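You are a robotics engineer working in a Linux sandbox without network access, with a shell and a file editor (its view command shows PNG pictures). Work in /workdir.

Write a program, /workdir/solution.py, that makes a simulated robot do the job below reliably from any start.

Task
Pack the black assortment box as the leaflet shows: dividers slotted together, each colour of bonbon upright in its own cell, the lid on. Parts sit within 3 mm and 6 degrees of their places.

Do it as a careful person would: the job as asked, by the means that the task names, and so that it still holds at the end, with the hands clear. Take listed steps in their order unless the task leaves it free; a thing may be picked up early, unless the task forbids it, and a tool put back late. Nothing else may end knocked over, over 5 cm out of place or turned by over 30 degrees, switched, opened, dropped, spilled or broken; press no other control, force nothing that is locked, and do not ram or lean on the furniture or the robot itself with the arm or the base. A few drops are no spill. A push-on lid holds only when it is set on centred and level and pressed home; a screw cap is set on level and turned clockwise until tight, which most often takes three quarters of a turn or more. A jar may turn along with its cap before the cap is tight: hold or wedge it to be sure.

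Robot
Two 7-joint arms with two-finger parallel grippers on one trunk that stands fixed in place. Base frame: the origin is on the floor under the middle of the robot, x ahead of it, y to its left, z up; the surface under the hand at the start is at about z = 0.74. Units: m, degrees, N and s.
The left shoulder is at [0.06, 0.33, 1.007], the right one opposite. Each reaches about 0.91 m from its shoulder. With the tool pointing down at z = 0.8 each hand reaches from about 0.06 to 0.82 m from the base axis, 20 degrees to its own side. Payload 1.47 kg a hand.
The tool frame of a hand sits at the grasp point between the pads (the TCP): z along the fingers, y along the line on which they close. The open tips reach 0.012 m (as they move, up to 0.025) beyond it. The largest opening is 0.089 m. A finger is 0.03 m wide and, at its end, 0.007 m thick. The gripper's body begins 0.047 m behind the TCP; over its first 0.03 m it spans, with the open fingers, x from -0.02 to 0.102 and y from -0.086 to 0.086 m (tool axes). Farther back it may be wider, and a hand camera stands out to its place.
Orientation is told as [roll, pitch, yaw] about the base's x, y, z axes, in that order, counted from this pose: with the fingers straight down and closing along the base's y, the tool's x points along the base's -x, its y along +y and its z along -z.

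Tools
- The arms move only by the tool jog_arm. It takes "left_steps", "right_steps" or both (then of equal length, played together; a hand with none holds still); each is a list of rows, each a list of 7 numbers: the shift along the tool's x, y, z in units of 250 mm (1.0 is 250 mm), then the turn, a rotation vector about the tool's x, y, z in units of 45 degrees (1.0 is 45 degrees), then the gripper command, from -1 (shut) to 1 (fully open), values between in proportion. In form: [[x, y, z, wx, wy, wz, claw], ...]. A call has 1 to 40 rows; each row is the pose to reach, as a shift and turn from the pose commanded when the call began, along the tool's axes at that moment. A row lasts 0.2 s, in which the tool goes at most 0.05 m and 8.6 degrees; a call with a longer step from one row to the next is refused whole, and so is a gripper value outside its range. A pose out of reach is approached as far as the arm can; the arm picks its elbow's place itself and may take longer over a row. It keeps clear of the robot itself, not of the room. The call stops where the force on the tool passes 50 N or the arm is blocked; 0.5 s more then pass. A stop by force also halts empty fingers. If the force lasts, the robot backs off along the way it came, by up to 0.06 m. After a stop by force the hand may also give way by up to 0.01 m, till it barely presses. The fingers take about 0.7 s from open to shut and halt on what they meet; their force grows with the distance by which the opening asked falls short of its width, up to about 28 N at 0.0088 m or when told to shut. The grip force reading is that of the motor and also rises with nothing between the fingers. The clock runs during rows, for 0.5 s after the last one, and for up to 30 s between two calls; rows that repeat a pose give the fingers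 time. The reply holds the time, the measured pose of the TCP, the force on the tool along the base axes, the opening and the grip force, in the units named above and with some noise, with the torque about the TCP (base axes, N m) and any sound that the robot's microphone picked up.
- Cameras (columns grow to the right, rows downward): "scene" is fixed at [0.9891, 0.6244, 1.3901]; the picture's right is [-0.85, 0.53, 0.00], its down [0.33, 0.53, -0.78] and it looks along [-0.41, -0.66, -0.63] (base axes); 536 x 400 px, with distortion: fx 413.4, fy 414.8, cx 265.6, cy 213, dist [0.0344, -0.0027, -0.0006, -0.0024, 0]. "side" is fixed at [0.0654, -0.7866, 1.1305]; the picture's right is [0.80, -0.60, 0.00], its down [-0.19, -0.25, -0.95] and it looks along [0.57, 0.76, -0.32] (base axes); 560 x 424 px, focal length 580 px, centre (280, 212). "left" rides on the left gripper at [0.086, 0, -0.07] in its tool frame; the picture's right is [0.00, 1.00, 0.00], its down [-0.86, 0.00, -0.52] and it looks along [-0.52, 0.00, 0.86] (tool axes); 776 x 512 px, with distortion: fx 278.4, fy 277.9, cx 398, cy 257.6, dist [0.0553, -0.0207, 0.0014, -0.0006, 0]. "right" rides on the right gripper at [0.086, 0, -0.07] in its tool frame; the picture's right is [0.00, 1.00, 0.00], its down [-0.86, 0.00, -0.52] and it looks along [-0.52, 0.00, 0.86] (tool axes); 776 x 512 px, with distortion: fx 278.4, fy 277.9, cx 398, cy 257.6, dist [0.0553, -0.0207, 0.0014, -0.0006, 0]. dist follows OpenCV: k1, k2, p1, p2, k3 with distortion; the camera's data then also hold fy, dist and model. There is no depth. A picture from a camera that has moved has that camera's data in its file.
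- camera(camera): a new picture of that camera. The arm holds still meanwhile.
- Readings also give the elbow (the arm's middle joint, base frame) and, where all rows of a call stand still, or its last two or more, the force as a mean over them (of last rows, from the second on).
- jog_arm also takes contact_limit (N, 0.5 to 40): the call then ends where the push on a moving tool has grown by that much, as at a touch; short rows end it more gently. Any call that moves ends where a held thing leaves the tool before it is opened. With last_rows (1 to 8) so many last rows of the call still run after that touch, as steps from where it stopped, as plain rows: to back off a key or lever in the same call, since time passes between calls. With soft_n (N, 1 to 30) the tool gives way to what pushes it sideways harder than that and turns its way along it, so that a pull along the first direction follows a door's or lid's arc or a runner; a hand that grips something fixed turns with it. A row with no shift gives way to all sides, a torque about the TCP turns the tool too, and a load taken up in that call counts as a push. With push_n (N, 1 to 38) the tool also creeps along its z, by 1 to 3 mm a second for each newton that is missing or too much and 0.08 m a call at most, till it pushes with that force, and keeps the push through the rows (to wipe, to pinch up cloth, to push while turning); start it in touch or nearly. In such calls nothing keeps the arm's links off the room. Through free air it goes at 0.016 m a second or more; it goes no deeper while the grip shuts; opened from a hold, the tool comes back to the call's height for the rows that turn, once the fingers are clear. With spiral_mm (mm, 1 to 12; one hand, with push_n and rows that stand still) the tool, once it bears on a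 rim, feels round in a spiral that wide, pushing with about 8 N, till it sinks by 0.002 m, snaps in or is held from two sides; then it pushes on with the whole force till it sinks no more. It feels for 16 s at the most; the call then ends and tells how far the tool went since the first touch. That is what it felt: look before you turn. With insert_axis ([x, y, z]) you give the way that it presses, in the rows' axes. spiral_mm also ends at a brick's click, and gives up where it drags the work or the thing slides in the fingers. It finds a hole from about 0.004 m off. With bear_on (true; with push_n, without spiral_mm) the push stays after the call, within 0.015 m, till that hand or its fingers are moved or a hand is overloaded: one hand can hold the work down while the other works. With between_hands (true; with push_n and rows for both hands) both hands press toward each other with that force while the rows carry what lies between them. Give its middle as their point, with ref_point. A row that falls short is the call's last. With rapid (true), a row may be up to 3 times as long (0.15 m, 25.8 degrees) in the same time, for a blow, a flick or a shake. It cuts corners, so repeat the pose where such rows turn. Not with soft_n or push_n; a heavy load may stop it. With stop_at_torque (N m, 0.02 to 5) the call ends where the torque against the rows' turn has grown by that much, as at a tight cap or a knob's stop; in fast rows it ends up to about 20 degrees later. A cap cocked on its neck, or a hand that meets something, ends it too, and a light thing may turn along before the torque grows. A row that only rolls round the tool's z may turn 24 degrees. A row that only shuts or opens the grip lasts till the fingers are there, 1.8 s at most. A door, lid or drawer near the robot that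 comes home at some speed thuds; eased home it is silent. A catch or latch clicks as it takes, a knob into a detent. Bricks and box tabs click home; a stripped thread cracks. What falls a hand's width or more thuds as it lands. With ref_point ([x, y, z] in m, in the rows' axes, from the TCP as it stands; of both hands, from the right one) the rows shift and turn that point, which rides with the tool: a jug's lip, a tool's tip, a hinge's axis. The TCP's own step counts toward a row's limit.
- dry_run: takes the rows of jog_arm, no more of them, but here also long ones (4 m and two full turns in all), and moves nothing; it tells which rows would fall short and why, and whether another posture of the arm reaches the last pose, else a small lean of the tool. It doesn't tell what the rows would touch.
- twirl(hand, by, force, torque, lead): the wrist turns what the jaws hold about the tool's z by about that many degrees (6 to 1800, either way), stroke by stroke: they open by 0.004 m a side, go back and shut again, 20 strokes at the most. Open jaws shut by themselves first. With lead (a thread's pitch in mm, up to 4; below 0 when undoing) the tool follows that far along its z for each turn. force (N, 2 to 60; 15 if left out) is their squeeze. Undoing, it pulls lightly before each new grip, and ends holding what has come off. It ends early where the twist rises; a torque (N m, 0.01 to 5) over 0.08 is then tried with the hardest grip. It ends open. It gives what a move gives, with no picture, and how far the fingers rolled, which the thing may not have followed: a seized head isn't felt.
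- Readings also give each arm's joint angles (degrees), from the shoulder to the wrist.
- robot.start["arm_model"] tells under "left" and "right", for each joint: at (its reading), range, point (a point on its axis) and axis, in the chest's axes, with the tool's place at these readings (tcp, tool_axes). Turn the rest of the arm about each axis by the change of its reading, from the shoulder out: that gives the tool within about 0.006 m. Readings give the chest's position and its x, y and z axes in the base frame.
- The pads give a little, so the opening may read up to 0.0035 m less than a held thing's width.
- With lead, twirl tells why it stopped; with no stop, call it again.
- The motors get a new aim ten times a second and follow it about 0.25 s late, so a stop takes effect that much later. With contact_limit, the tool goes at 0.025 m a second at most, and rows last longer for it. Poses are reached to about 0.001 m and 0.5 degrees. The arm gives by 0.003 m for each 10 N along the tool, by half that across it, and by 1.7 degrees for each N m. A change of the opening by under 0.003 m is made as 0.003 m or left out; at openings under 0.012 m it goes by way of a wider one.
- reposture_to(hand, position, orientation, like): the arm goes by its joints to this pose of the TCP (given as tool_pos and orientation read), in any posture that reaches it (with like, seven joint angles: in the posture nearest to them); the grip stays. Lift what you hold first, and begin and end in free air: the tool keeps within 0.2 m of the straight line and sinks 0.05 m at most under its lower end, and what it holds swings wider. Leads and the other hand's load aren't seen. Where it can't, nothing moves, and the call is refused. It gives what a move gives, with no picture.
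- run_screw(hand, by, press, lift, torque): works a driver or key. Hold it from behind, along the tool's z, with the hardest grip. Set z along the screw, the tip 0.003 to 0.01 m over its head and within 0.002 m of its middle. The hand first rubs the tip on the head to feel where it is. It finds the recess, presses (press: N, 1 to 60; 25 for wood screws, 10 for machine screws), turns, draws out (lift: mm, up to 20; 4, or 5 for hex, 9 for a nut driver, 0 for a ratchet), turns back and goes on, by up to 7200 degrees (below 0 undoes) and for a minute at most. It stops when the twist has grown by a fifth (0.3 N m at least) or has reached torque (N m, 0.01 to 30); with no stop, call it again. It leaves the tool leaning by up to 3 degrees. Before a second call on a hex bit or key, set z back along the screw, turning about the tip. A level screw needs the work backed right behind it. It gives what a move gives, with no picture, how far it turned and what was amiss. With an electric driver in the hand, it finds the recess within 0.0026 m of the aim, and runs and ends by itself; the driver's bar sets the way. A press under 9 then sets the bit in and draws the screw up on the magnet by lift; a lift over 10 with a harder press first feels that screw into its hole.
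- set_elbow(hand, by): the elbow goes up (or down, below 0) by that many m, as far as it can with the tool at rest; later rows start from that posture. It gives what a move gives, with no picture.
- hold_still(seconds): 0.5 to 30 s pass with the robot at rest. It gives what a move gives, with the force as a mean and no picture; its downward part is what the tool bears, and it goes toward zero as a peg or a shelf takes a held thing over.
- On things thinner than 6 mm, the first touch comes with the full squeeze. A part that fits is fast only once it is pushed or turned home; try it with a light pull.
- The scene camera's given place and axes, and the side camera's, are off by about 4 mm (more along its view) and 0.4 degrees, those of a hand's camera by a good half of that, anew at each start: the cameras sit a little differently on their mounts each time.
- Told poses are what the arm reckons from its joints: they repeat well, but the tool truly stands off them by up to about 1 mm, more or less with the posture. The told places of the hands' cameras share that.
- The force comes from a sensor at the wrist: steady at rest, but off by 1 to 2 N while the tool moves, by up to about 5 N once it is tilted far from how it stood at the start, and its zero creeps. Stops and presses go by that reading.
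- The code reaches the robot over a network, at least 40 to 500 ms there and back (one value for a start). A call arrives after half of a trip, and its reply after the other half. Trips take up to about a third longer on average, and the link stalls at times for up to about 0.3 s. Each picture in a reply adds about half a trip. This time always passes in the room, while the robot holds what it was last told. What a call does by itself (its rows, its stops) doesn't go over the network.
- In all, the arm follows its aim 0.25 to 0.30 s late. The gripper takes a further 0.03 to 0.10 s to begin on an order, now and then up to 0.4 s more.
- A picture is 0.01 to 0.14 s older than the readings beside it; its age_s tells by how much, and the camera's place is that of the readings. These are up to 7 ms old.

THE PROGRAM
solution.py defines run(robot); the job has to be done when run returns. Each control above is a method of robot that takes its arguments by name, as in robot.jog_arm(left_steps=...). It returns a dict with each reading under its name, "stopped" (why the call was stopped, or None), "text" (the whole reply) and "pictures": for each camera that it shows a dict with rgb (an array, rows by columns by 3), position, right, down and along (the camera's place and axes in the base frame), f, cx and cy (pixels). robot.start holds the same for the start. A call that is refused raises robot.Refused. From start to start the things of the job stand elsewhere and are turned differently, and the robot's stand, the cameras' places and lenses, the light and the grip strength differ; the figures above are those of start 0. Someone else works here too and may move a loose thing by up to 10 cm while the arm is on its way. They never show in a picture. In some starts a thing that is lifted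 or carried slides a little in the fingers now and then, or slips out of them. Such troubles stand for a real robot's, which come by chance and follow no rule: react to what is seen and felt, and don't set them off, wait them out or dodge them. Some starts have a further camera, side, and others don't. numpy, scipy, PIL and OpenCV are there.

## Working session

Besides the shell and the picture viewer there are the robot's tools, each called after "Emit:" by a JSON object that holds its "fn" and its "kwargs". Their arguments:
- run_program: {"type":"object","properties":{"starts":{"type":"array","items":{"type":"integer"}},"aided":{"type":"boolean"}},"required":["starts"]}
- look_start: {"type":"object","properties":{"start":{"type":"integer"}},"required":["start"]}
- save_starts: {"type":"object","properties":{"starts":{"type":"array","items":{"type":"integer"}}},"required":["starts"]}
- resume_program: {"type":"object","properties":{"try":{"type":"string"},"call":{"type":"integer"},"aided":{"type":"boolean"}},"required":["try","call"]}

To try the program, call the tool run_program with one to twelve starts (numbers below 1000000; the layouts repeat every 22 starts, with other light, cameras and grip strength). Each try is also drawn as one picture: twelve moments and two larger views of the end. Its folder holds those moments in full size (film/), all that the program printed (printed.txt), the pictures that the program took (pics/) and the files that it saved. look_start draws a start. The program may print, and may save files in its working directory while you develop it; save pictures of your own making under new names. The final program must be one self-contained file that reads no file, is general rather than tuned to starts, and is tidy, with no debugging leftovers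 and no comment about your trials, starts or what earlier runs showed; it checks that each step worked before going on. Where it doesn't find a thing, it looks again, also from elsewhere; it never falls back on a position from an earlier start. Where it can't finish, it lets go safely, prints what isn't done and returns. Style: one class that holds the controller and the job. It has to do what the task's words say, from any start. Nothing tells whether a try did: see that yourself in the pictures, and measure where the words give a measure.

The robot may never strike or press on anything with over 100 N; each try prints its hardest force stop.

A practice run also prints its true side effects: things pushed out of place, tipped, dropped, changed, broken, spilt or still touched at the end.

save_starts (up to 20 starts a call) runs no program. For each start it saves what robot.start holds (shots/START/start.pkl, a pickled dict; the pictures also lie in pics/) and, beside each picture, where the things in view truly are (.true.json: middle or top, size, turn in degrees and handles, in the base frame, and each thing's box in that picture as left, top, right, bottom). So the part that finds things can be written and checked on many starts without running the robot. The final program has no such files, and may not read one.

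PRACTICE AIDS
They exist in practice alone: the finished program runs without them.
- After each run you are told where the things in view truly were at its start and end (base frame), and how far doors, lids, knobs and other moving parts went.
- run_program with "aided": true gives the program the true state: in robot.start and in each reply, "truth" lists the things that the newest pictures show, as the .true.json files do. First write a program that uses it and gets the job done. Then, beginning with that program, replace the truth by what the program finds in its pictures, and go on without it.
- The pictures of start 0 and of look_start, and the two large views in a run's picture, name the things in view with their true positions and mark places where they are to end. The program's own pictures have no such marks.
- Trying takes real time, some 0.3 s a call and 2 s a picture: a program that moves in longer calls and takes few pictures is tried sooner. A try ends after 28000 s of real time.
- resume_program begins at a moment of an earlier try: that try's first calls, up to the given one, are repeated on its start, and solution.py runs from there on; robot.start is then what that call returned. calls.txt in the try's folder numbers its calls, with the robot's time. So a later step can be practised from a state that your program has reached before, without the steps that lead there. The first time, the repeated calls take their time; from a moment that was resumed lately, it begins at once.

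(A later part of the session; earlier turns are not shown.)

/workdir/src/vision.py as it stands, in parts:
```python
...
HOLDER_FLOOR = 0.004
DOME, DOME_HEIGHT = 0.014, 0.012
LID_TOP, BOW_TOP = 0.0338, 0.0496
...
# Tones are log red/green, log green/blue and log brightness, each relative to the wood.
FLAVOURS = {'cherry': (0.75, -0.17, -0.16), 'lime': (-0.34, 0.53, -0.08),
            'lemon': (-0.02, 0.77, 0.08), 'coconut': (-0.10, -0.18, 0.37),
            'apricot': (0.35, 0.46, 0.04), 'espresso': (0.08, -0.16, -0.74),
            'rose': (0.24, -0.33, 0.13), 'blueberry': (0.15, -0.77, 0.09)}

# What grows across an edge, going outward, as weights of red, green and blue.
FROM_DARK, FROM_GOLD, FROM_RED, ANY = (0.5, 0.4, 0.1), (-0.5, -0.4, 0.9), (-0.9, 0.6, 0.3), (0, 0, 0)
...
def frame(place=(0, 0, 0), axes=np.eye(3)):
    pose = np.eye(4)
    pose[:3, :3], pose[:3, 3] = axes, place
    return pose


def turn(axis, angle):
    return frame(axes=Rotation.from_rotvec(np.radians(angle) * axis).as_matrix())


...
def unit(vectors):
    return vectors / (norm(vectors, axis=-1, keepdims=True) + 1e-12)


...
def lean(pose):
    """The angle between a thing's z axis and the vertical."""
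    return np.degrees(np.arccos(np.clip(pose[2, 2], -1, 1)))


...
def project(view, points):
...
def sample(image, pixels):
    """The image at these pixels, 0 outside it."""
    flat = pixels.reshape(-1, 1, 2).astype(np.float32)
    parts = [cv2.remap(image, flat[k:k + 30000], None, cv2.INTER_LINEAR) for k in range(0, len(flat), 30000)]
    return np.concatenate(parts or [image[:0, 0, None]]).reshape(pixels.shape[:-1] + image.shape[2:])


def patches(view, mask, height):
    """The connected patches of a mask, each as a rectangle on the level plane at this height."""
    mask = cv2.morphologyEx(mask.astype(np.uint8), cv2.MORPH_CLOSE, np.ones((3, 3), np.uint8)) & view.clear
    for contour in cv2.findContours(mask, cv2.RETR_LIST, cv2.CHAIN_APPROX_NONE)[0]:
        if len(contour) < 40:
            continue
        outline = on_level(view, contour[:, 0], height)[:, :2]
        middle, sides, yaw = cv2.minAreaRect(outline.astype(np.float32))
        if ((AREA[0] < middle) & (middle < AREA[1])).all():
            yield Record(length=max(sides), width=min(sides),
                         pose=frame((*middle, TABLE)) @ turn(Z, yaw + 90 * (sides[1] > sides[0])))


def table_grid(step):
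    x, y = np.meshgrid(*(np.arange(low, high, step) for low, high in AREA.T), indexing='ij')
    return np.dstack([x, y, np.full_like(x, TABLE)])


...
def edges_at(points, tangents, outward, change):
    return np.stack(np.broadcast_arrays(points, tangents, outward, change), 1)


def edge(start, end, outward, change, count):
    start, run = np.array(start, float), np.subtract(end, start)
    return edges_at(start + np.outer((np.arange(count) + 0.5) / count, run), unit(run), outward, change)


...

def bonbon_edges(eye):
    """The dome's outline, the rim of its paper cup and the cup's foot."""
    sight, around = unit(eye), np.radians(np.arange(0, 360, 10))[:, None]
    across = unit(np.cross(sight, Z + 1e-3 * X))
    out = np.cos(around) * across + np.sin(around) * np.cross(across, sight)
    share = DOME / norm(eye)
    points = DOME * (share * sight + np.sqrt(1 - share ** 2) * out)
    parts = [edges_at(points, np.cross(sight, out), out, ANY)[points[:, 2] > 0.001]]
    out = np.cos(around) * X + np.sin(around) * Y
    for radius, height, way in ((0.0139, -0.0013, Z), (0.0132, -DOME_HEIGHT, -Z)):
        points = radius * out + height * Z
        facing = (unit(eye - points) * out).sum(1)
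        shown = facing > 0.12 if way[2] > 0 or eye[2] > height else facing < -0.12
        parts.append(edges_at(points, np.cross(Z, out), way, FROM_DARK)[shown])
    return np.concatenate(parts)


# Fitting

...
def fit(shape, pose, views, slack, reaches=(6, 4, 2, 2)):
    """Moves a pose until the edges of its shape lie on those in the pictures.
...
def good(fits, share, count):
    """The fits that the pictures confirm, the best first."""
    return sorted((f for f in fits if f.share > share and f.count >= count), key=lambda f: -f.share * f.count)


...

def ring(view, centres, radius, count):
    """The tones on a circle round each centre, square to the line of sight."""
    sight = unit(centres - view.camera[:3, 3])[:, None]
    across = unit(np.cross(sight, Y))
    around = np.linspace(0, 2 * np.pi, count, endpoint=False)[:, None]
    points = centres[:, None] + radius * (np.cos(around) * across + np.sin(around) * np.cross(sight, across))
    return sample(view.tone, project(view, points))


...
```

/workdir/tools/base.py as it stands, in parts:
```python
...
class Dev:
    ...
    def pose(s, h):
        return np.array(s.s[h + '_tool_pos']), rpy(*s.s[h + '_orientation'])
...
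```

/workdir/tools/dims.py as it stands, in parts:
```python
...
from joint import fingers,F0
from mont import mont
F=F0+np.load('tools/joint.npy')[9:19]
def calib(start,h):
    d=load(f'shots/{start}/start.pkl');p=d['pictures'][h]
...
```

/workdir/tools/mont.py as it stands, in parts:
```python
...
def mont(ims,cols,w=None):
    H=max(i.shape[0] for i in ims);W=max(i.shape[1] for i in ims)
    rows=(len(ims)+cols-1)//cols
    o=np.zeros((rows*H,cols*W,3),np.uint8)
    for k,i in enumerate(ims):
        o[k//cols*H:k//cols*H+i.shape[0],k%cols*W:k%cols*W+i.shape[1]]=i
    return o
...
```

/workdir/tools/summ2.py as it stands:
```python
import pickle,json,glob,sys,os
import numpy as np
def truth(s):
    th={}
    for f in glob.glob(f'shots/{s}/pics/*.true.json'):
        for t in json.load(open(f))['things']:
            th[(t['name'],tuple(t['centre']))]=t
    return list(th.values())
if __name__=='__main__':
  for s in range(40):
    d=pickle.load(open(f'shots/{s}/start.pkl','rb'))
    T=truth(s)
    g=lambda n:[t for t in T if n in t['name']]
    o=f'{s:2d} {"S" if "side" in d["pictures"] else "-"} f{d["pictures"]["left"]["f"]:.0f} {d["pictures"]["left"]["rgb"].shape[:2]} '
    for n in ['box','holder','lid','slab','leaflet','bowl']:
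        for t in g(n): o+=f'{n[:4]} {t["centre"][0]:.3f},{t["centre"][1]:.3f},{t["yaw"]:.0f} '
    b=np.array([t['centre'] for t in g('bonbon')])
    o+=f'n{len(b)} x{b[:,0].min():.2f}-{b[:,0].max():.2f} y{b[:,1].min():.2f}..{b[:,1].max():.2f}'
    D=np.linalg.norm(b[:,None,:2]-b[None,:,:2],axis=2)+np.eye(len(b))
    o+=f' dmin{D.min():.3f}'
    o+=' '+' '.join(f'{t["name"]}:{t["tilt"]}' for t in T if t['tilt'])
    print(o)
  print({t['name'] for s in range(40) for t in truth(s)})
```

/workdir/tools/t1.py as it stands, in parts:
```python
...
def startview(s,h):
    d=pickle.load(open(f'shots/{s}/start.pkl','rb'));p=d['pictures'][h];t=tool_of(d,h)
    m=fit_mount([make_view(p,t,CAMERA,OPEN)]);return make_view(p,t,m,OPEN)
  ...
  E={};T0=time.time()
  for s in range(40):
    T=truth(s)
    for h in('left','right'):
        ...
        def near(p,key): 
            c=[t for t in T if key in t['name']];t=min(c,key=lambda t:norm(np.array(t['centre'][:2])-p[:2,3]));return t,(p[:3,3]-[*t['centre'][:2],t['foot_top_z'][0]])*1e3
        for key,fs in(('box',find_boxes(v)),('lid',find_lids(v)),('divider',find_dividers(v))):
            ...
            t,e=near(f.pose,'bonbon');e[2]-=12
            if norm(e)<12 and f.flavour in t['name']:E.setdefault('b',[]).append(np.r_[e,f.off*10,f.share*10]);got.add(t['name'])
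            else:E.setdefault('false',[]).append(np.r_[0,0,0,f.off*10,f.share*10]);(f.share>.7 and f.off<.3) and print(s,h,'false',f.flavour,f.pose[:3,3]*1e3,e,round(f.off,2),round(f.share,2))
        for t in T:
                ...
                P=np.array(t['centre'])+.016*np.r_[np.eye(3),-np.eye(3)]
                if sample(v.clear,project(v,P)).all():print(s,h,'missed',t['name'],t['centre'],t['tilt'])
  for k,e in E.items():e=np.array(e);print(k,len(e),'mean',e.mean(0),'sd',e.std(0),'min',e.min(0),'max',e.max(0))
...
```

```bash
cd /workdir && python - <<'EOF'
import re
s=open('src/vision.py').read()
s=s.replace('''    """The connected patches of a mask, each as a rectangle on the level plane at this height."""
    mask = cv2.morphologyEx(mask.astype(np.uint8), cv2.MORPH_CLOSE, np.ones((3, 3), np.uint8)) & view.clear
    for contour in cv2.findContours(mask, cv2.RETR_LIST, cv2.CHAIN_APPROX_NONE)[0]:
        if len(contour) < 40:
            continue
''','''    """The patches of a mask that are wholly in sight, as rectangles on the level plane at this height."""
    square = np.ones((3, 3), np.uint8)
    mask = cv2.morphologyEx(mask.astype(np.uint8), cv2.MORPH_CLOSE, square) & view.clear
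    inside = cv2.erode(view.clear, square)
    for contour in cv2.findContours(mask, cv2.RETR_LIST, cv2.CHAIN_APPROX_NONE)[0]:
        if len(contour) < 40 or not inside[contour[:, 0, 1], contour[:, 0, 0]].all():
            continue
''')
open('src/vision.py','w').write(s)
s=open('tools/t1.py').read()
s=s.replace("c=[t for t in T if key in t['name']];","c=[t for t in T if key in t['name']] or T;")
s=s.replace("print(s,h,'missed',t['name'],t['centre'],t['tilt'])","print(s,h,'missed',t['name'],t['centre'],t['tilt']);u,w=project(v,t['centre']);ims.append(cv2.resize(cv2.getRectSubPix(v.image.astype(np.uint8),(60,60),(u,w))[...,::-1].copy(),None,fx=3,fy=3))")
s=s.replace("E={};","E={};ims=[];")
s+="  from mont import mont\n  ims and cv2.imwrite('view/a.png',mont(ims,8))\n"
open('tools/t1.py','w').write(s)
EOF
python tools/t1.py 2>&1 | tail -42
```

```text
11 left missed espresso bonbon [0.693, -0.25, 0.753] 0
12 right missed cherry bonbon [0.448, -0.287, 0.753] 0
13 right missed espresso bonbon [0.465, 0.092, 0.753] 0
14 left lid [-17.9  -1.3  -0.1] 0.6551724137931034 38
18 right divider [-1.4 -5.4  0. ] 0.8235294117647058 56
19 right missed apricot bonbon [0.553, 0.173, 0.753] 0
20 right missed espresso bonbon [0.507, 0.071, 0.753] 0
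20 right missed apricot bonbon [0.466, -0.236, 0.753] 0
21 left divider [  7.9 -19.6  -0.2] 0.8382352941176471 57
22 right lid [-1.8 -9.   0.6] 0.7241379310344828 42
22 right missed lemon bonbon [0.432, 0.042, 0.753] 0
24 left box [-115.4  -16.5    0.8] 0.9011627906976745 155
24 left false apricot [ 696.5 -157.   755. ] [  6.5 -10.   -5. ] 0.07 0.92
24 left missed coconut bonbon [0.768, 0.077, 0.753] 0
24 right divider [-3.  16.8 -0.1] 0.6911764705882353 47
25 left divider [ 4.8 21.1 -0.1] 0.8676470588235294 59
25 left missed coconut bonbon [0.561, -0.218, 0.757] 27
27 left divider [ 5.3 18.8 -0.1] 0.7941176470588235 54
28 left divider [  9.  -17.9  -0. ] 0.8088235294117647 55
28 right divider [-10.2  18.3  -0. ] 0.8235294117647058 56
28 right false cherry [ 907.1 -166.9  753.9] [203.1  60.1   1.9] 0.22 0.81
30 left divider [ 2.2 19.2 -0.2] 0.7941176470588235 54
30 right false cherry [ 923.7 -126.   752.7] [236.7  89.    0.7] 0.21 0.76
31 right false cherry [ 888.9 -241.9  752.3] [176.9  53.1   0.3] 0.21 0.71
32 left divider [-5.  19.2 -0.4] 0.8382352941176471 57
33 left lid [-4.  -4.  -0.5] 0.8676470588235294 59
33 left missed espresso bonbon [0.693, -0.25, 0.753] 0
33 right false cherry [ 898.5 -150.3  752.2] [204.5  -2.3   0.2] 0.24 0.73
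33 right missed cherry bonbon [0.386, -0.11, 0.753] 0
33 right missed coconut bonbon [0.373, -0.064, 0.753] 0
35 left divider [  5.  -18.6  -0.1] 0.7941176470588235 54
36 left divider [-2.9 19.8 -0.1] 0.8529411764705882 58
36 left missed espresso bonbon [0.723, -0.216, 0.753] 0
37 right false blueberry [ 667.7 -308.7  754.2] [-70.3 -66.7   2.2] 0.1 0.86
37 right false rose [ 605.9 -252.6  753.4] [-33.1 -68.6  -6.6] 0.04 0.84
39 left missed espresso bonbon [0.733, -0.066, 0.753] 0
divider 192 mean [-0.2 -0.4 -0.3 -0.   9.3] sd [2.1 5.6 0.2 0.4 0.7] min [-10.2 -21.3  -1.2  -1.3   6.5] max [ 9.  21.1  0.3  0.9 10. ]
b 545 mean [ 0.1 -0.7 -0.7  0.5  9. ] sd [2.3 2.7 3.  0.3 1. ] min [-7.9 -8.9 -7.2  0.   5.7] max [ 7.   8.3  7.4  2.4 10. ]
false 174 mean [0.  0.  0.  1.9 5.8] sd [0.  0.  0.  0.9 0.7] min [0.  0.  0.  0.3 5.1] max [0.  0.  0.  4.1 9.2]
box 48 mean [-3.  -0.6 -0.1 -1.8  9.7] sd [16.4  2.7  0.4 12.2  0.2] min [-115.4  -16.5   -0.8  -85.1    9. ] max [2.2 3.4 0.8 0.3 9.9]
lid 23 mean [-1.7 -0.7 -0.2 -0.2  9.4] sd [4.1 2.3 0.4 0.8 0.9] min [-17.9  -9.   -0.9  -2.    6.6] max [ 3.2  2.3  0.6  1.6 10. ]
25.569366455078125
```

View /workdir/view/a.png

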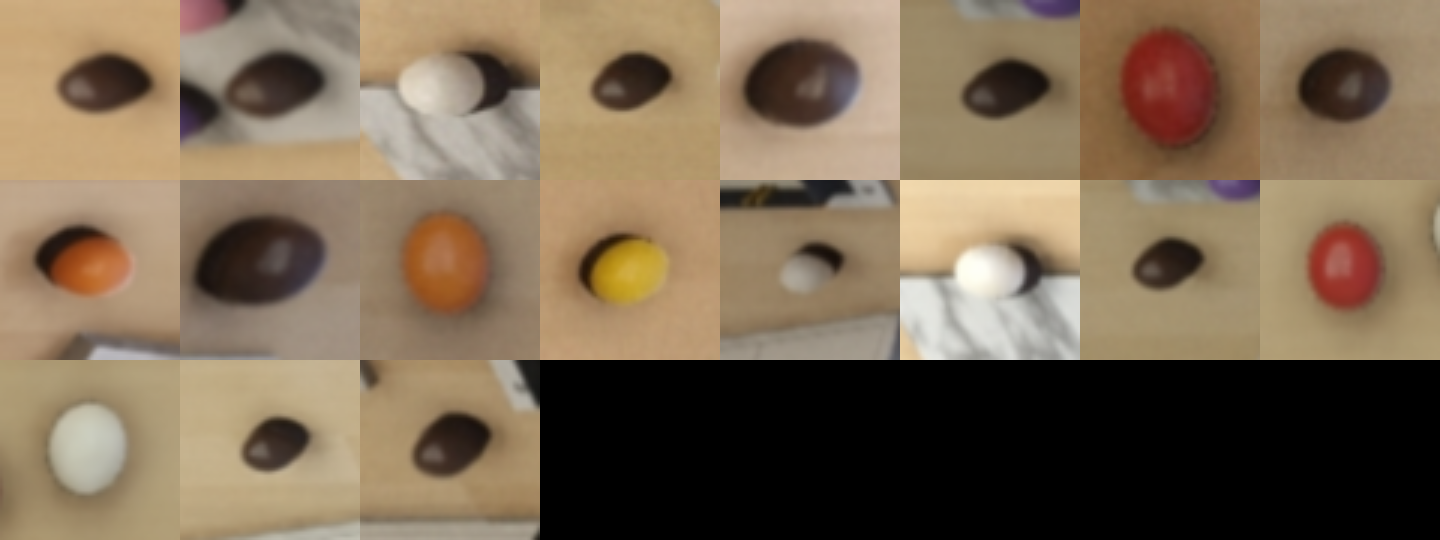

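```bash
cd /workdir && python - <<'EOF'
s=open('src/vision.py').read()
s=s.replace('''    square = np.ones((3, 3), np.uint8)
    mask = cv2.morphologyEx(mask.astype(np.uint8), cv2.MORPH_CLOSE, square) & view.clear
    inside = cv2.erode(view.clear, square)
''','''    bridge = 1 + 2 * int(np.ceil(0.004 * view.focal[0] / (view.camera[2, 3] - height)))
    mask = cv2.morphologyEx(mask.astype(np.uint8), cv2.MORPH_CLOSE, np.ones((bridge, bridge), np.uint8)) & view.clear
    inside = cv2.erode(view.clear, np.ones((3, 3), np.uint8))
''')
a=s.index('def bonbon_edges');b=s.index('# Fitting')
s=s[:a]+'''def bonbon_edges(eye, flavour):
    """The dome's outline, the foot of its paper cup and, where the dome is the lighter, the cup's rim."""
    sight, around = unit(eye), np.radians(np.arange(0, 360, 10))[:, None]
    across = unit(np.cross(sight, Z + 1e-3 * X))
    out = np.cos(around) * across + np.sin(around) * np.cross(across, sight)
    share = DOME / norm(eye)
    points = DOME * (share * sight + np.sqrt(1 - share ** 2) * out)
    parts = [edges_at(points, np.cross(sight, out), out, ANY)[points[:, 2] > CUP_TOP + 0.001]]
    out = np.cos(around) * X + np.sin(around) * Y
    for radius, height, way in [(0.0132, -DOME_HEIGHT, -Z), (0.0139, CUP_TOP, Z)][:1 + (flavour != 'espresso')]:
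        points = radius * out + height * Z
        facing = (unit(eye - points) * out).sum(1) * (-1 if way[2] < 0 and eye[2] < height else 1)
        parts.append(edges_at(points, np.cross(Z, out), way, FROM_DARK)[facing > 0.12])
    if abs(sight[2]) < 0.8:
        parts += [edge(side * 0.0134 * across - 0.011 * Z, side * 0.0143 * across - 0.002 * Z,
                       side * across, FROM_DARK, 3) for side in (-1, 1)]
    return np.concatenate(parts)


'''+s[b:]
s=s.replace("DOME, DOME_HEIGHT = 0.014, 0.012","DOME, DOME_HEIGHT, CUP_TOP = 0.014, 0.012, -0.0013")
a=s.index('def ring(')
s=s[:a]+'''def facing_axes(view, places):
    """For each place, two axes square to the line of sight and the direction to the camera."""
    sight = unit(view.camera[:3, 3] - places)
    across = unit(np.cross(Y, sight))
    return np.stack([across, np.cross(sight, across), sight], -2)


def tones_round(view, places, offsets):
    """The tones at these offsets, square to the line of sight, from each place."""
    return sample(view.tone, project(view, places[:, None] + offsets @ facing_axes(view, places)[:, :2]))


STANCES = [np.eye(4)] + [turn(Z, yaw) @ turn(Y, tilt) for tilt in (26, 56, 88) for yaw in range(0, 360, 24)]


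def match_bonbon(view, place):
    """The flavour and pose of a bonbon near a place that best explain the tones there."""
    cell, half, search = 0.0014, 14, 6
    steps = cell * np.arange(-half - search, half + search + 1)
    offsets = np.dstack(np.meshgrid(steps, steps, indexing='ij'))
    tones = tones_round(view, place[None], offsets.reshape(-1, 2)).reshape(offsets.shape[:2] + (3,))
    likeness = [(1.3 - norm((tones - known) * (1, 1, 0.4), axis=2) / 0.3).clip(0, 1) for known in FLAVOURS.values()]
    dark = (-tones[..., 2] / 0.4 - 1).clip(0, 1) * (2 - norm(tones[..., :2] + (0, 0.18), axis=2) / 0.25).clip(0, 1)
    windows = np.lib.stride_tricks.sliding_window_view(np.float32(likeness + [dark]), (2 * half + 1,) * 2, (1, 2))
    windows = windows.reshape(len(FLAVOURS) + 1, (2 * search + 1) ** 2, -1)

    axes = facing_axes(view, place)
    ups = np.array([axes @ stance[:3, 2] for stance in STANCES])
    flat = offsets[search:-search, search:-search].reshape(-1, 2)
    slant, way = norm(ups[:, :2], axis=1), unit(ups[:, :2] + 1e-9)
    along, across = flat @ way.T, flat @ (way[:, ::-1] * (-1, 1)).T
    bulge = abs(ups[:, 2]) * np.sqrt((0.0137 ** 2 - across ** 2).clip(0))
    height = np.sqrt((DOME ** 2 - (flat ** 2).sum(1, keepdims=True)).clip(0))
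    dome = (height > 0) & (along * slant + height * ups[:, 2] > CUP_TOP)
    cup = (abs(across) < 0.0137) & (along > -DOME_HEIGHT * slant - bulge) & (along < CUP_TOP * slant + bulge) & ~dome
    in_dome, in_cup = windows[:-1] @ np.float32(dome), windows[-1] @ np.float32(cup)
    score = in_dome + 1.2 * in_cup - 0.45 * (dome.sum(0) + 1.2 * cup.sum(0))
    score[..., 0] += 12
    flavour, shift, stance = np.unravel_index(score.argmax(), score.shape)
    shift_xy = cell * (np.array(divmod(shift, 2 * search + 1)) - search)
    return Record(flavour=list(FLAVOURS)[flavour], pose=frame(place + shift_xy @ axes[:2]) @ STANCES[stance],
                  dome=(in_dome[flavour, shift, stance] + 1) / (dome[:, stance].sum() + 2),
                  cup=(in_cup[shift, stance] + 20) / (cup[:, stance].sum() + 20))


def fit_bonbon(flavour, pose, views, slack, reaches=(4, 3, 2, 2)):
    found = fit(lambda eye: bonbon_edges(eye, flavour), pose, views, slack, reaches)
    found.flavour = flavour
    return found


def find_bonbons(view, allowed):
    """The bonbons in sight at the places that allowed accepts, the clearest first."""
    grid = table_grid(0.003) + 0.016 * Z
    pixels = project(view, grid)
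    likely = (sample(view.clear, pixels) > 0) & (norm(sample(view.tone, pixels), axis=2) > 0.17) & allowed(grid)
    around = np.radians(np.arange(0, 360, 30))
    inner, outer = (tones_round(view, grid[likely], radius * np.c_[np.cos(around), np.sin(around)])
                    for radius in (0.0095, 0.0185))
    score = np.zeros(likely.shape, np.float32)
    score[likely] = (norm(outer - inner, axis=2) / 0.35).clip(0, 1).mean(1)
    score = cv2.blur(score, (2, 2))
    peaks = (score > 0.45) & (score == cv2.dilate(score, np.ones((9, 9), np.uint8)))
    fits = []
    for place in grid[peaks][np.argsort(-score[peaks])][:40]:
        match = match_bonbon(view, place)
        if match.dome > 0.55 and match.cup > 0.5:
            tilt = 8 * (lean(match.pose) > 1)
            fits.append(fit_bonbon(match.flavour, match.pose, [view], (3, 3, 4, tilt, tilt, 0)))
            fits[-1].dome, fits[-1].cup = match.dome, match.cup
    return good(fits, 0.6, 16)
'''
open('src/vision.py','w').write(s)
s=open('tools/t1.py').read()
s=s.replace("np.r_[e,f.off*10,f.share*10]);got","np.r_[e,f.dome*10,f.cup*10,f.share*10]);abs(lean(f.pose)-t['tilt'])>12 and print(s,h,'lean',t['name'],lean(f.pose).round(),t['tilt']);got")
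s=s.replace("np.r_[0,0,0,f.off*10,f.share*10]);(f.share>.7 and f.off<.3) and print(s,h,'false',f.flavour,f.pose[:3,3]*1e3,e,round(f.off,2),round(f.share,2))","np.r_[0,0,0,f.dome*10,f.cup*10,f.share*10]);f.pose[0,3]<.8 and (f.share>.7) and print(s,h,'false',f.flavour,f.pose[:3,3]*1e3,e,lean(f.pose).round(),round(f.dome,2),round(f.cup,2),round(f.share,2))")
s=s.replace("for s in range(40):","for s in range(40):\n    if s in(24,37):continue")
open('tools/t1.py','w').write(s)
EOF
python tools/t1.py 2>&1 | tail -50
```

```text
33 left lean lime bonbon 26.0 0
33 left missed lemon bonbon [0.694, -0.148, 0.753] 0
33 right lean lemon bonbon 16.0 0
33 right missed espresso bonbon [0.693, -0.25, 0.753] 0
33 right missed cherry bonbon [0.386, -0.11, 0.753] 0
33 right missed apricot bonbon [0.478, 0.116, 0.753] 0
33 right missed lime bonbon [0.369, 0.094, 0.753] 0
34 left lean espresso bonbon 60.0 0
34 left lean espresso bonbon 59.0 0
34 left lean espresso bonbon 58.0 0
34 left missed lemon bonbon [0.657, -0.474, 0.753] 0
34 left missed apricot bonbon [0.755, -0.046, 0.753] 0
34 left missed lime bonbon [0.492, -0.086, 0.753] 0
34 right lean lime bonbon 26.0 0
34 right missed lemon bonbon [0.657, -0.474, 0.753] 0
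34 right missed espresso bonbon [0.734, -0.239, 0.753] 0
34 right missed cherry bonbon [0.448, -0.287, 0.753] 0
34 right missed apricot bonbon [0.755, -0.046, 0.753] 0
35 left lean espresso bonbon 53.0 0
35 left missed lemon bonbon [0.702, 0.123, 0.753] 0
35 right lean coconut bonbon 26.0 0
35 right lean espresso bonbon 84.0 0
35 right lean espresso bonbon 83.0 0
35 right missed lime bonbon [0.717, -0.075, 0.753] 0
36 left lean espresso bonbon 63.0 0
36 left lean espresso bonbon 62.0 0
36 left false cherry [ 477.4 -339.   758.3] [-2.6 11.   6.3] 0.0 0.56 0.79 0.91
36 left lean lemon bonbon 26.0 0
36 left lean lemon bonbon 26.0 0
36 left lean lemon bonbon 26.0 0
36 right lean espresso bonbon 63.0 0
36 right lean espresso bonbon 62.0 0
36 right lean lime bonbon 14.0 0
36 right missed lemon bonbon [0.457, 0.077, 0.753] 0
36 right missed cherry bonbon [0.48, -0.35, 0.753] 0
38 left missed espresso bonbon [0.658, -0.126, 0.753] 0
38 right lean espresso bonbon 89.0 0
38 right missed lemon bonbon [0.54, -0.026, 0.753] 0
38 right missed cherry bonbon [0.668, -0.187, 0.753] 0
39 left lean espresso bonbon 59.0 0
39 right lean espresso bonbon 94.0 0
39 right missed lemon bonbon [0.49, -0.171, 0.753] 0
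39 right missed apricot bonbon [0.491, 0.014, 0.753] 0
39 right missed lime bonbon [0.745, -0.247, 0.753] 0
divider 199 mean [-0.3 -0.6 -0.3 -0.   9.3] sd [1.2 1.5 0.3 0.4 0.7] min [-3.8 -5.4 -1.2 -1.6  6.3] max [ 3.2  3.1  0.3  1.4 10. ]
b 876 mean [-0.3 -0.1 -0.3  7.4  7.4  9.1] sd [2.9 3.5 3.5 1.  1.2 0.7] min [-9.8 -9.3 -6.4  5.5  5.   6.1] max [ 6.8 10.7  8.4  9.8 10.  10. ]
false 120 mean [0.  0.  0.  7.  7.6 7.2] sd [0.  0.  0.  1.  1.2 1.1] min [0.  0.  0.  5.5 5.2 6. ] max [ 0.   0.   0.   9.6 10.  10. ]
lid 24 mean [-1.7 -0.6 -0.2 -0.2  9.3] sd [4.  2.3 0.4 0.8 0.9] min [-17.9  -9.   -0.9  -2.    6.6] max [ 3.2  2.3  0.6  1.6 10. ]
box 42 mean [-0.6 -0.4 -0.1  0.   9.7] sd [1.  1.4 0.4 0.1 0.2] min [-2.2 -2.7 -0.8 -0.2  9. ] max [2.2 3.4 0.8 0.3 9.9]
34.23325443267822
```

```bash
cd /workdir && cat > tools/t2.py <<'EOF'
from t1 import *
np.set_printoptions(precision=2)
D={};M={}
rng=np.random.default_rng(0)
for s in range(40):
    T=truth(s)
    for h in('left','right'):
        v=startview(s,h)
        for t in T:
            if 'bonbon' not in t['name'] or t['tilt']:continue
            n=t['name'].split()[0];c=np.array([*t['centre'][:2],t['foot_top_z'][0]+.012])
            if not sample(v.clear,project(v,c+.02*np.r_[np.eye(3),-np.eye(3)])).all():continue
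            f=fit_bonbon(n,frame(c),[v],(3,3,1,0,0,0))
            if f.share<.8:continue
            c=f.pose[:3,3];A=facing_axes(v,c);o=rng.uniform(-.012,.012,(200,2));o=o[norm(o,axis=1)<.012]
            P=np.c_[o,np.sqrt(.014**2-(o**2).sum(1))]@A;P=P[P[:,2]>.002]
            q=sample(v.tone,project(v,c+P));D.setdefault(n,[]).append(q[:60]);M.setdefault(n,[]).append(np.median(q,0))
            if A[2,2]<.8:
                az=np.arctan2(A[2,1],A[2,0])+rng.uniform(-.6,.6,20);P=np.c_[.0137*np.cos(az),.0137*np.sin(az),rng.uniform(-.009,-.004,20)]
                q=sample(v.tone,project(v,c+P));D.setdefault('cup',[]).append(q);M.setdefault('cup',[]).append(np.median(q,0))
for n in D:
    q=np.concatenate(D[n]);m=np.array(M[n]);print('%-9s'%n,len(m),np.median(q,0),'px5',np.percentile(q,5,0),'95',np.percentile(q,95,0),'| obj',m.min(0),m.max(0))
EOF
PYTHONPATH=tools python tools/t2.py
```

```text
Traceback (most recent call last):
  File "/workdir/tools/t2.py", line 1, in <module>
    from t1 import *
  File "/workdir/tools/t1.py", line 2, in <module>
    from vision import *
  File "/workdir/src/vision.py", line 11, in <module>
    import cv2
ModuleNotFoundError: No module named 'cv2'
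```

```bash
cd /workdir && python tools/t2.py
```

```text
espresso  69 [ 0.13 -0.08 -0.94] px5 [ 0.01 -0.22 -1.24] 95 [ 0.24  0.08 -0.43] | obj [ 0.07 -0.15 -1.07] [ 0.21  0.07 -0.86]
cup       352 [ 0.12 -0.07 -1.44] px5 [-0.02 -0.3  -1.68] 95 [ 0.31  0.32 -1.09] | obj [-0.1  -0.45 -1.74] [ 0.38  0.57 -0.92]
apricot   64 [ 0.38  0.52 -0.  ] px5 [ 0.28  0.25 -0.24] 95 [0.51 0.76 0.1 ] | obj [ 0.34  0.41 -0.1 ] [0.44 0.64 0.08]
lime      67 [-0.32  0.58 -0.15] px5 [-0.39  0.35 -0.46] 95 [-0.26  0.76  0.02] | obj [-0.41  0.49 -0.24] [-0.29  0.66 -0.08]
rose      74 [ 0.25 -0.33  0.08] px5 [ 0.18 -0.39 -0.21] 95 [ 0.34 -0.28  0.23] | obj [ 0.22 -0.38 -0.07] [ 0.31 -0.3   0.18]
blueberry 69 [ 0.15 -0.75 -0.01] px5 [ 0.06 -0.86 -0.32] 95 [ 0.2  -0.59  0.2 ] | obj [ 0.11 -0.88 -0.15] [ 0.19 -0.7   0.11]
lemon     61 [-0.    0.87  0.03] px5 [-0.04  0.55 -0.2 ] 95 [0.07 1.14 0.15] | obj [-0.03  0.71 -0.11] [0.03 1.02 0.11]
cherry    58 [ 0.82 -0.12 -0.22] px5 [ 0.49 -0.23 -0.5 ] 95 [ 0.96  0.01 -0.06] | obj [ 0.73 -0.18 -0.33] [ 0.9  -0.06 -0.16]
coconut   59 [-0.1  -0.16  0.31] px5 [-0.13 -0.22  0.01] 95 [-0.05 -0.1   0.44] | obj [-0.13 -0.21  0.18] [-0.02 -0.07  0.41]
```

```bash
cd /workdir && python - <<'EOF'
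s=open('src/vision.py').read()
a=s.index("FLAVOURS = {");b=s.index("# What grows")
s=s[:a]+'''FLAVOURS = {'cherry': (0.80, -0.12, -0.22), 'lime': (-0.32, 0.57, -0.15),
            'lemon': (0.00, 0.85, 0.03), 'coconut': (-0.10, -0.16, 0.30),
            'apricot': (0.38, 0.51, 0.00), 'espresso': (0.12, -0.08, -0.90),
            'rose': (0.25, -0.33, 0.08), 'blueberry': (0.15, -0.75, -0.01)}

'''+s[b:]
s=s.replace('''    likeness = [(1.3 - norm((tones - known) * (1, 1, 0.4), axis=2) / 0.3).clip(0, 1) for known in FLAVOURS.values()]
    dark = (-tones[..., 2] / 0.4 - 1).clip(0, 1) * (2 - norm(tones[..., :2] + (0, 0.18), axis=2) / 0.25).clip(0, 1)
''','''    likeness = [(1.4 - norm((tones - known) * (1, 1, 0.4), axis=2) / (0.14 + 0.25 * norm(known))).clip(0, 1)
                for known in FLAVOURS.values()]
    dark = np.interp(-tones[..., 2], (0.2, 0.6, 1.4), (0, 0.5, 1))
''')
s=s.replace('''    score = in_dome + 1.2 * in_cup - 0.45 * (dome.sum(0) + 1.2 * cup.sum(0))
    score[..., 0] += 12
''','''    score = in_dome + in_cup - 0.4 * (dome | cup).sum(0)
    score[..., 0] += 12
''')
s=s.replace("match.dome > 0.55 and match.cup > 0.5","match.dome > 0.6 and match.cup > 0.45")
open('src/vision.py','w').write(s)
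EOF
python tools/t1.py 2>&1 | uniq | tail -50
```

```text
2 left false cherry [ 670.9 -378.7  757.7] [-6.1 11.3  5.7] 0.0 0.73 0.89 0.92
3 left lid [-5.6 -1.8 -0.4] 0.9827586206896551 57
3 left false coconut [675.9  -6.  759.4] [ 3.9 48.   7.4] 50.0 0.8 0.82 0.74
3 left missed coconut bonbon [0.561, -0.218, 0.757] 27
6 left false lime [ 697.5 -218.7  756.6] [-6.5  9.3  4.6] 0.0 0.76 0.88 0.93
8 left false cherry [ 680.5 -204.8  757.7] [-5.5 11.2  5.7] 0.0 0.79 0.88 0.93
11 left false espresso [ 690.5 -237.6  757.2] [-2.5 12.4  5.2] 0.0 0.89 0.94 1.0
11 left false espresso [ 691.1 -238.6  756.6] [-1.9 11.4  4.6] 0.0 0.91 0.92 1.0
11 left false cherry [388.  -99.8 758.6] [ 2.  10.2  6.6] 3.0 0.76 0.77 0.87
11 left false cherry [387.8 -98.5 759.7] [ 1.8 11.5  7.7] 2.0 0.74 0.79 0.87
11 left false cherry [388.1 -99.7 758.8] [ 2.1 10.3  6.8] 0.0 0.63 0.9 0.86
13 right lean lemon bonbon 61.0 0
14 left lid [-17.9  -1.3  -0.1] 0.6551724137931034 38
15 left false lemon [ 542.1 -314.7  756.9] [-2.9 11.3  4.9] 0.0 0.78 0.84 0.98
16 left lean cherry bonbon 18.0 0
18 right divider [-1.4 -5.4  0. ] 0.8235294117647058 56
18 right missed apricot bonbon [0.476, 0.065, 0.753] 0
19 left false lime [ 703.3 -219.3  757.9] [-7.7  9.7  5.9] 0.0 0.78 0.85 0.89
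19 right missed apricot bonbon [0.553, 0.173, 0.753] 0
20 right missed rose bonbon [0.552, -0.208, 0.761] 0
21 left false lemon [ 788.5 -360.4  756.9] [-9.5  5.6  4.9] 0.0 0.75 0.84 0.93
21 left false blueberry [ 667.5 -322.2  753.9] [  3.5 -10.2  -6.1] 0.0 0.84 0.9 0.91
21 left false cherry [ 727.6 -374.2  757.6] [-9.4  7.8  5.6] 0.0 0.74 0.86 0.89
21 left lean espresso bonbon 0.0 23
21 right lean espresso bonbon 0.0 23
22 left false espresso [ 599.4 -430.9  759.9] [-6.6 12.1  7.9] 0.0 0.8 0.88 1.0
22 left false espresso [ 599.1 -430.2  760.4] [-6.9 12.8  8.4] 0.0 0.79 0.91 1.0
22 right lid [-1.8 -9.   0.6] 0.7241379310344828 42
29 left false coconut [679.7 -10.1 757.1] [-75.3 -87.1   5.1] 51.0 0.86 0.81 0.71
31 left false coconut [ 703.  -275.8  763.4] [-9.  19.2 11.4] 0.0 0.79 0.78 0.84
32 left false lime [ 691.  -445.1  758.1] [-7.  10.9  6.1] 0.0 0.79 0.88 0.91
32 left false lime [ 692.  -446.9  757. ] [-6.   9.1  5. ] 0.0 0.79 0.88 0.91
33 left lid [-4.  -4.  -0.5] 0.8676470588235294 59
34 right lean blueberry bonbon 91.0 0
35 right missed coconut bonbon [0.458, 0.007, 0.753] 0
36 left false cherry [ 477.4 -339.   758.3] [-2.6 11.   6.3] 0.0 0.71 0.85 0.91
divider 199 mean [-0.3 -0.6 -0.3 -0.   9.3] sd [1.2 1.5 0.3 0.4 0.7] min [-3.8 -5.4 -1.2 -1.6  6.3] max [ 3.2  3.1  0.3  1.4 10. ]
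b 1236 mean [-0.7 -0.1  0.2  8.3  7.7  9.2] sd [2.8 3.1 3.2 0.7 1.  0.6] min [-9.2 -9.4 -6.3  6.1  4.5  6.1] max [ 6.9 10.6  7.1  9.9  9.6 10. ]
false 137 mean [0.  0.  0.  7.7 7.6 7. ] sd [0.  0.  0.  0.8 1.4 1.1] min [0.  0.  0.  6.  4.6 6. ] max [ 0.   0.   0.   9.7 10.  10. ]
lid 24 mean [-1.7 -0.6 -0.2 -0.2  9.3] sd [4.  2.3 0.4 0.8 0.9] min [-17.9  -9.   -0.9  -2.    6.6] max [ 3.2  2.3  0.6  1.6 10. ]
box 42 mean [-0.6 -0.4 -0.1  0.   9.7] sd [1.  1.4 0.4 0.1 0.2] min [-2.2 -2.7 -0.8 -0.2  9. ] max [2.2 3.4 0.8 0.3 9.9]
37.43815994262695
```

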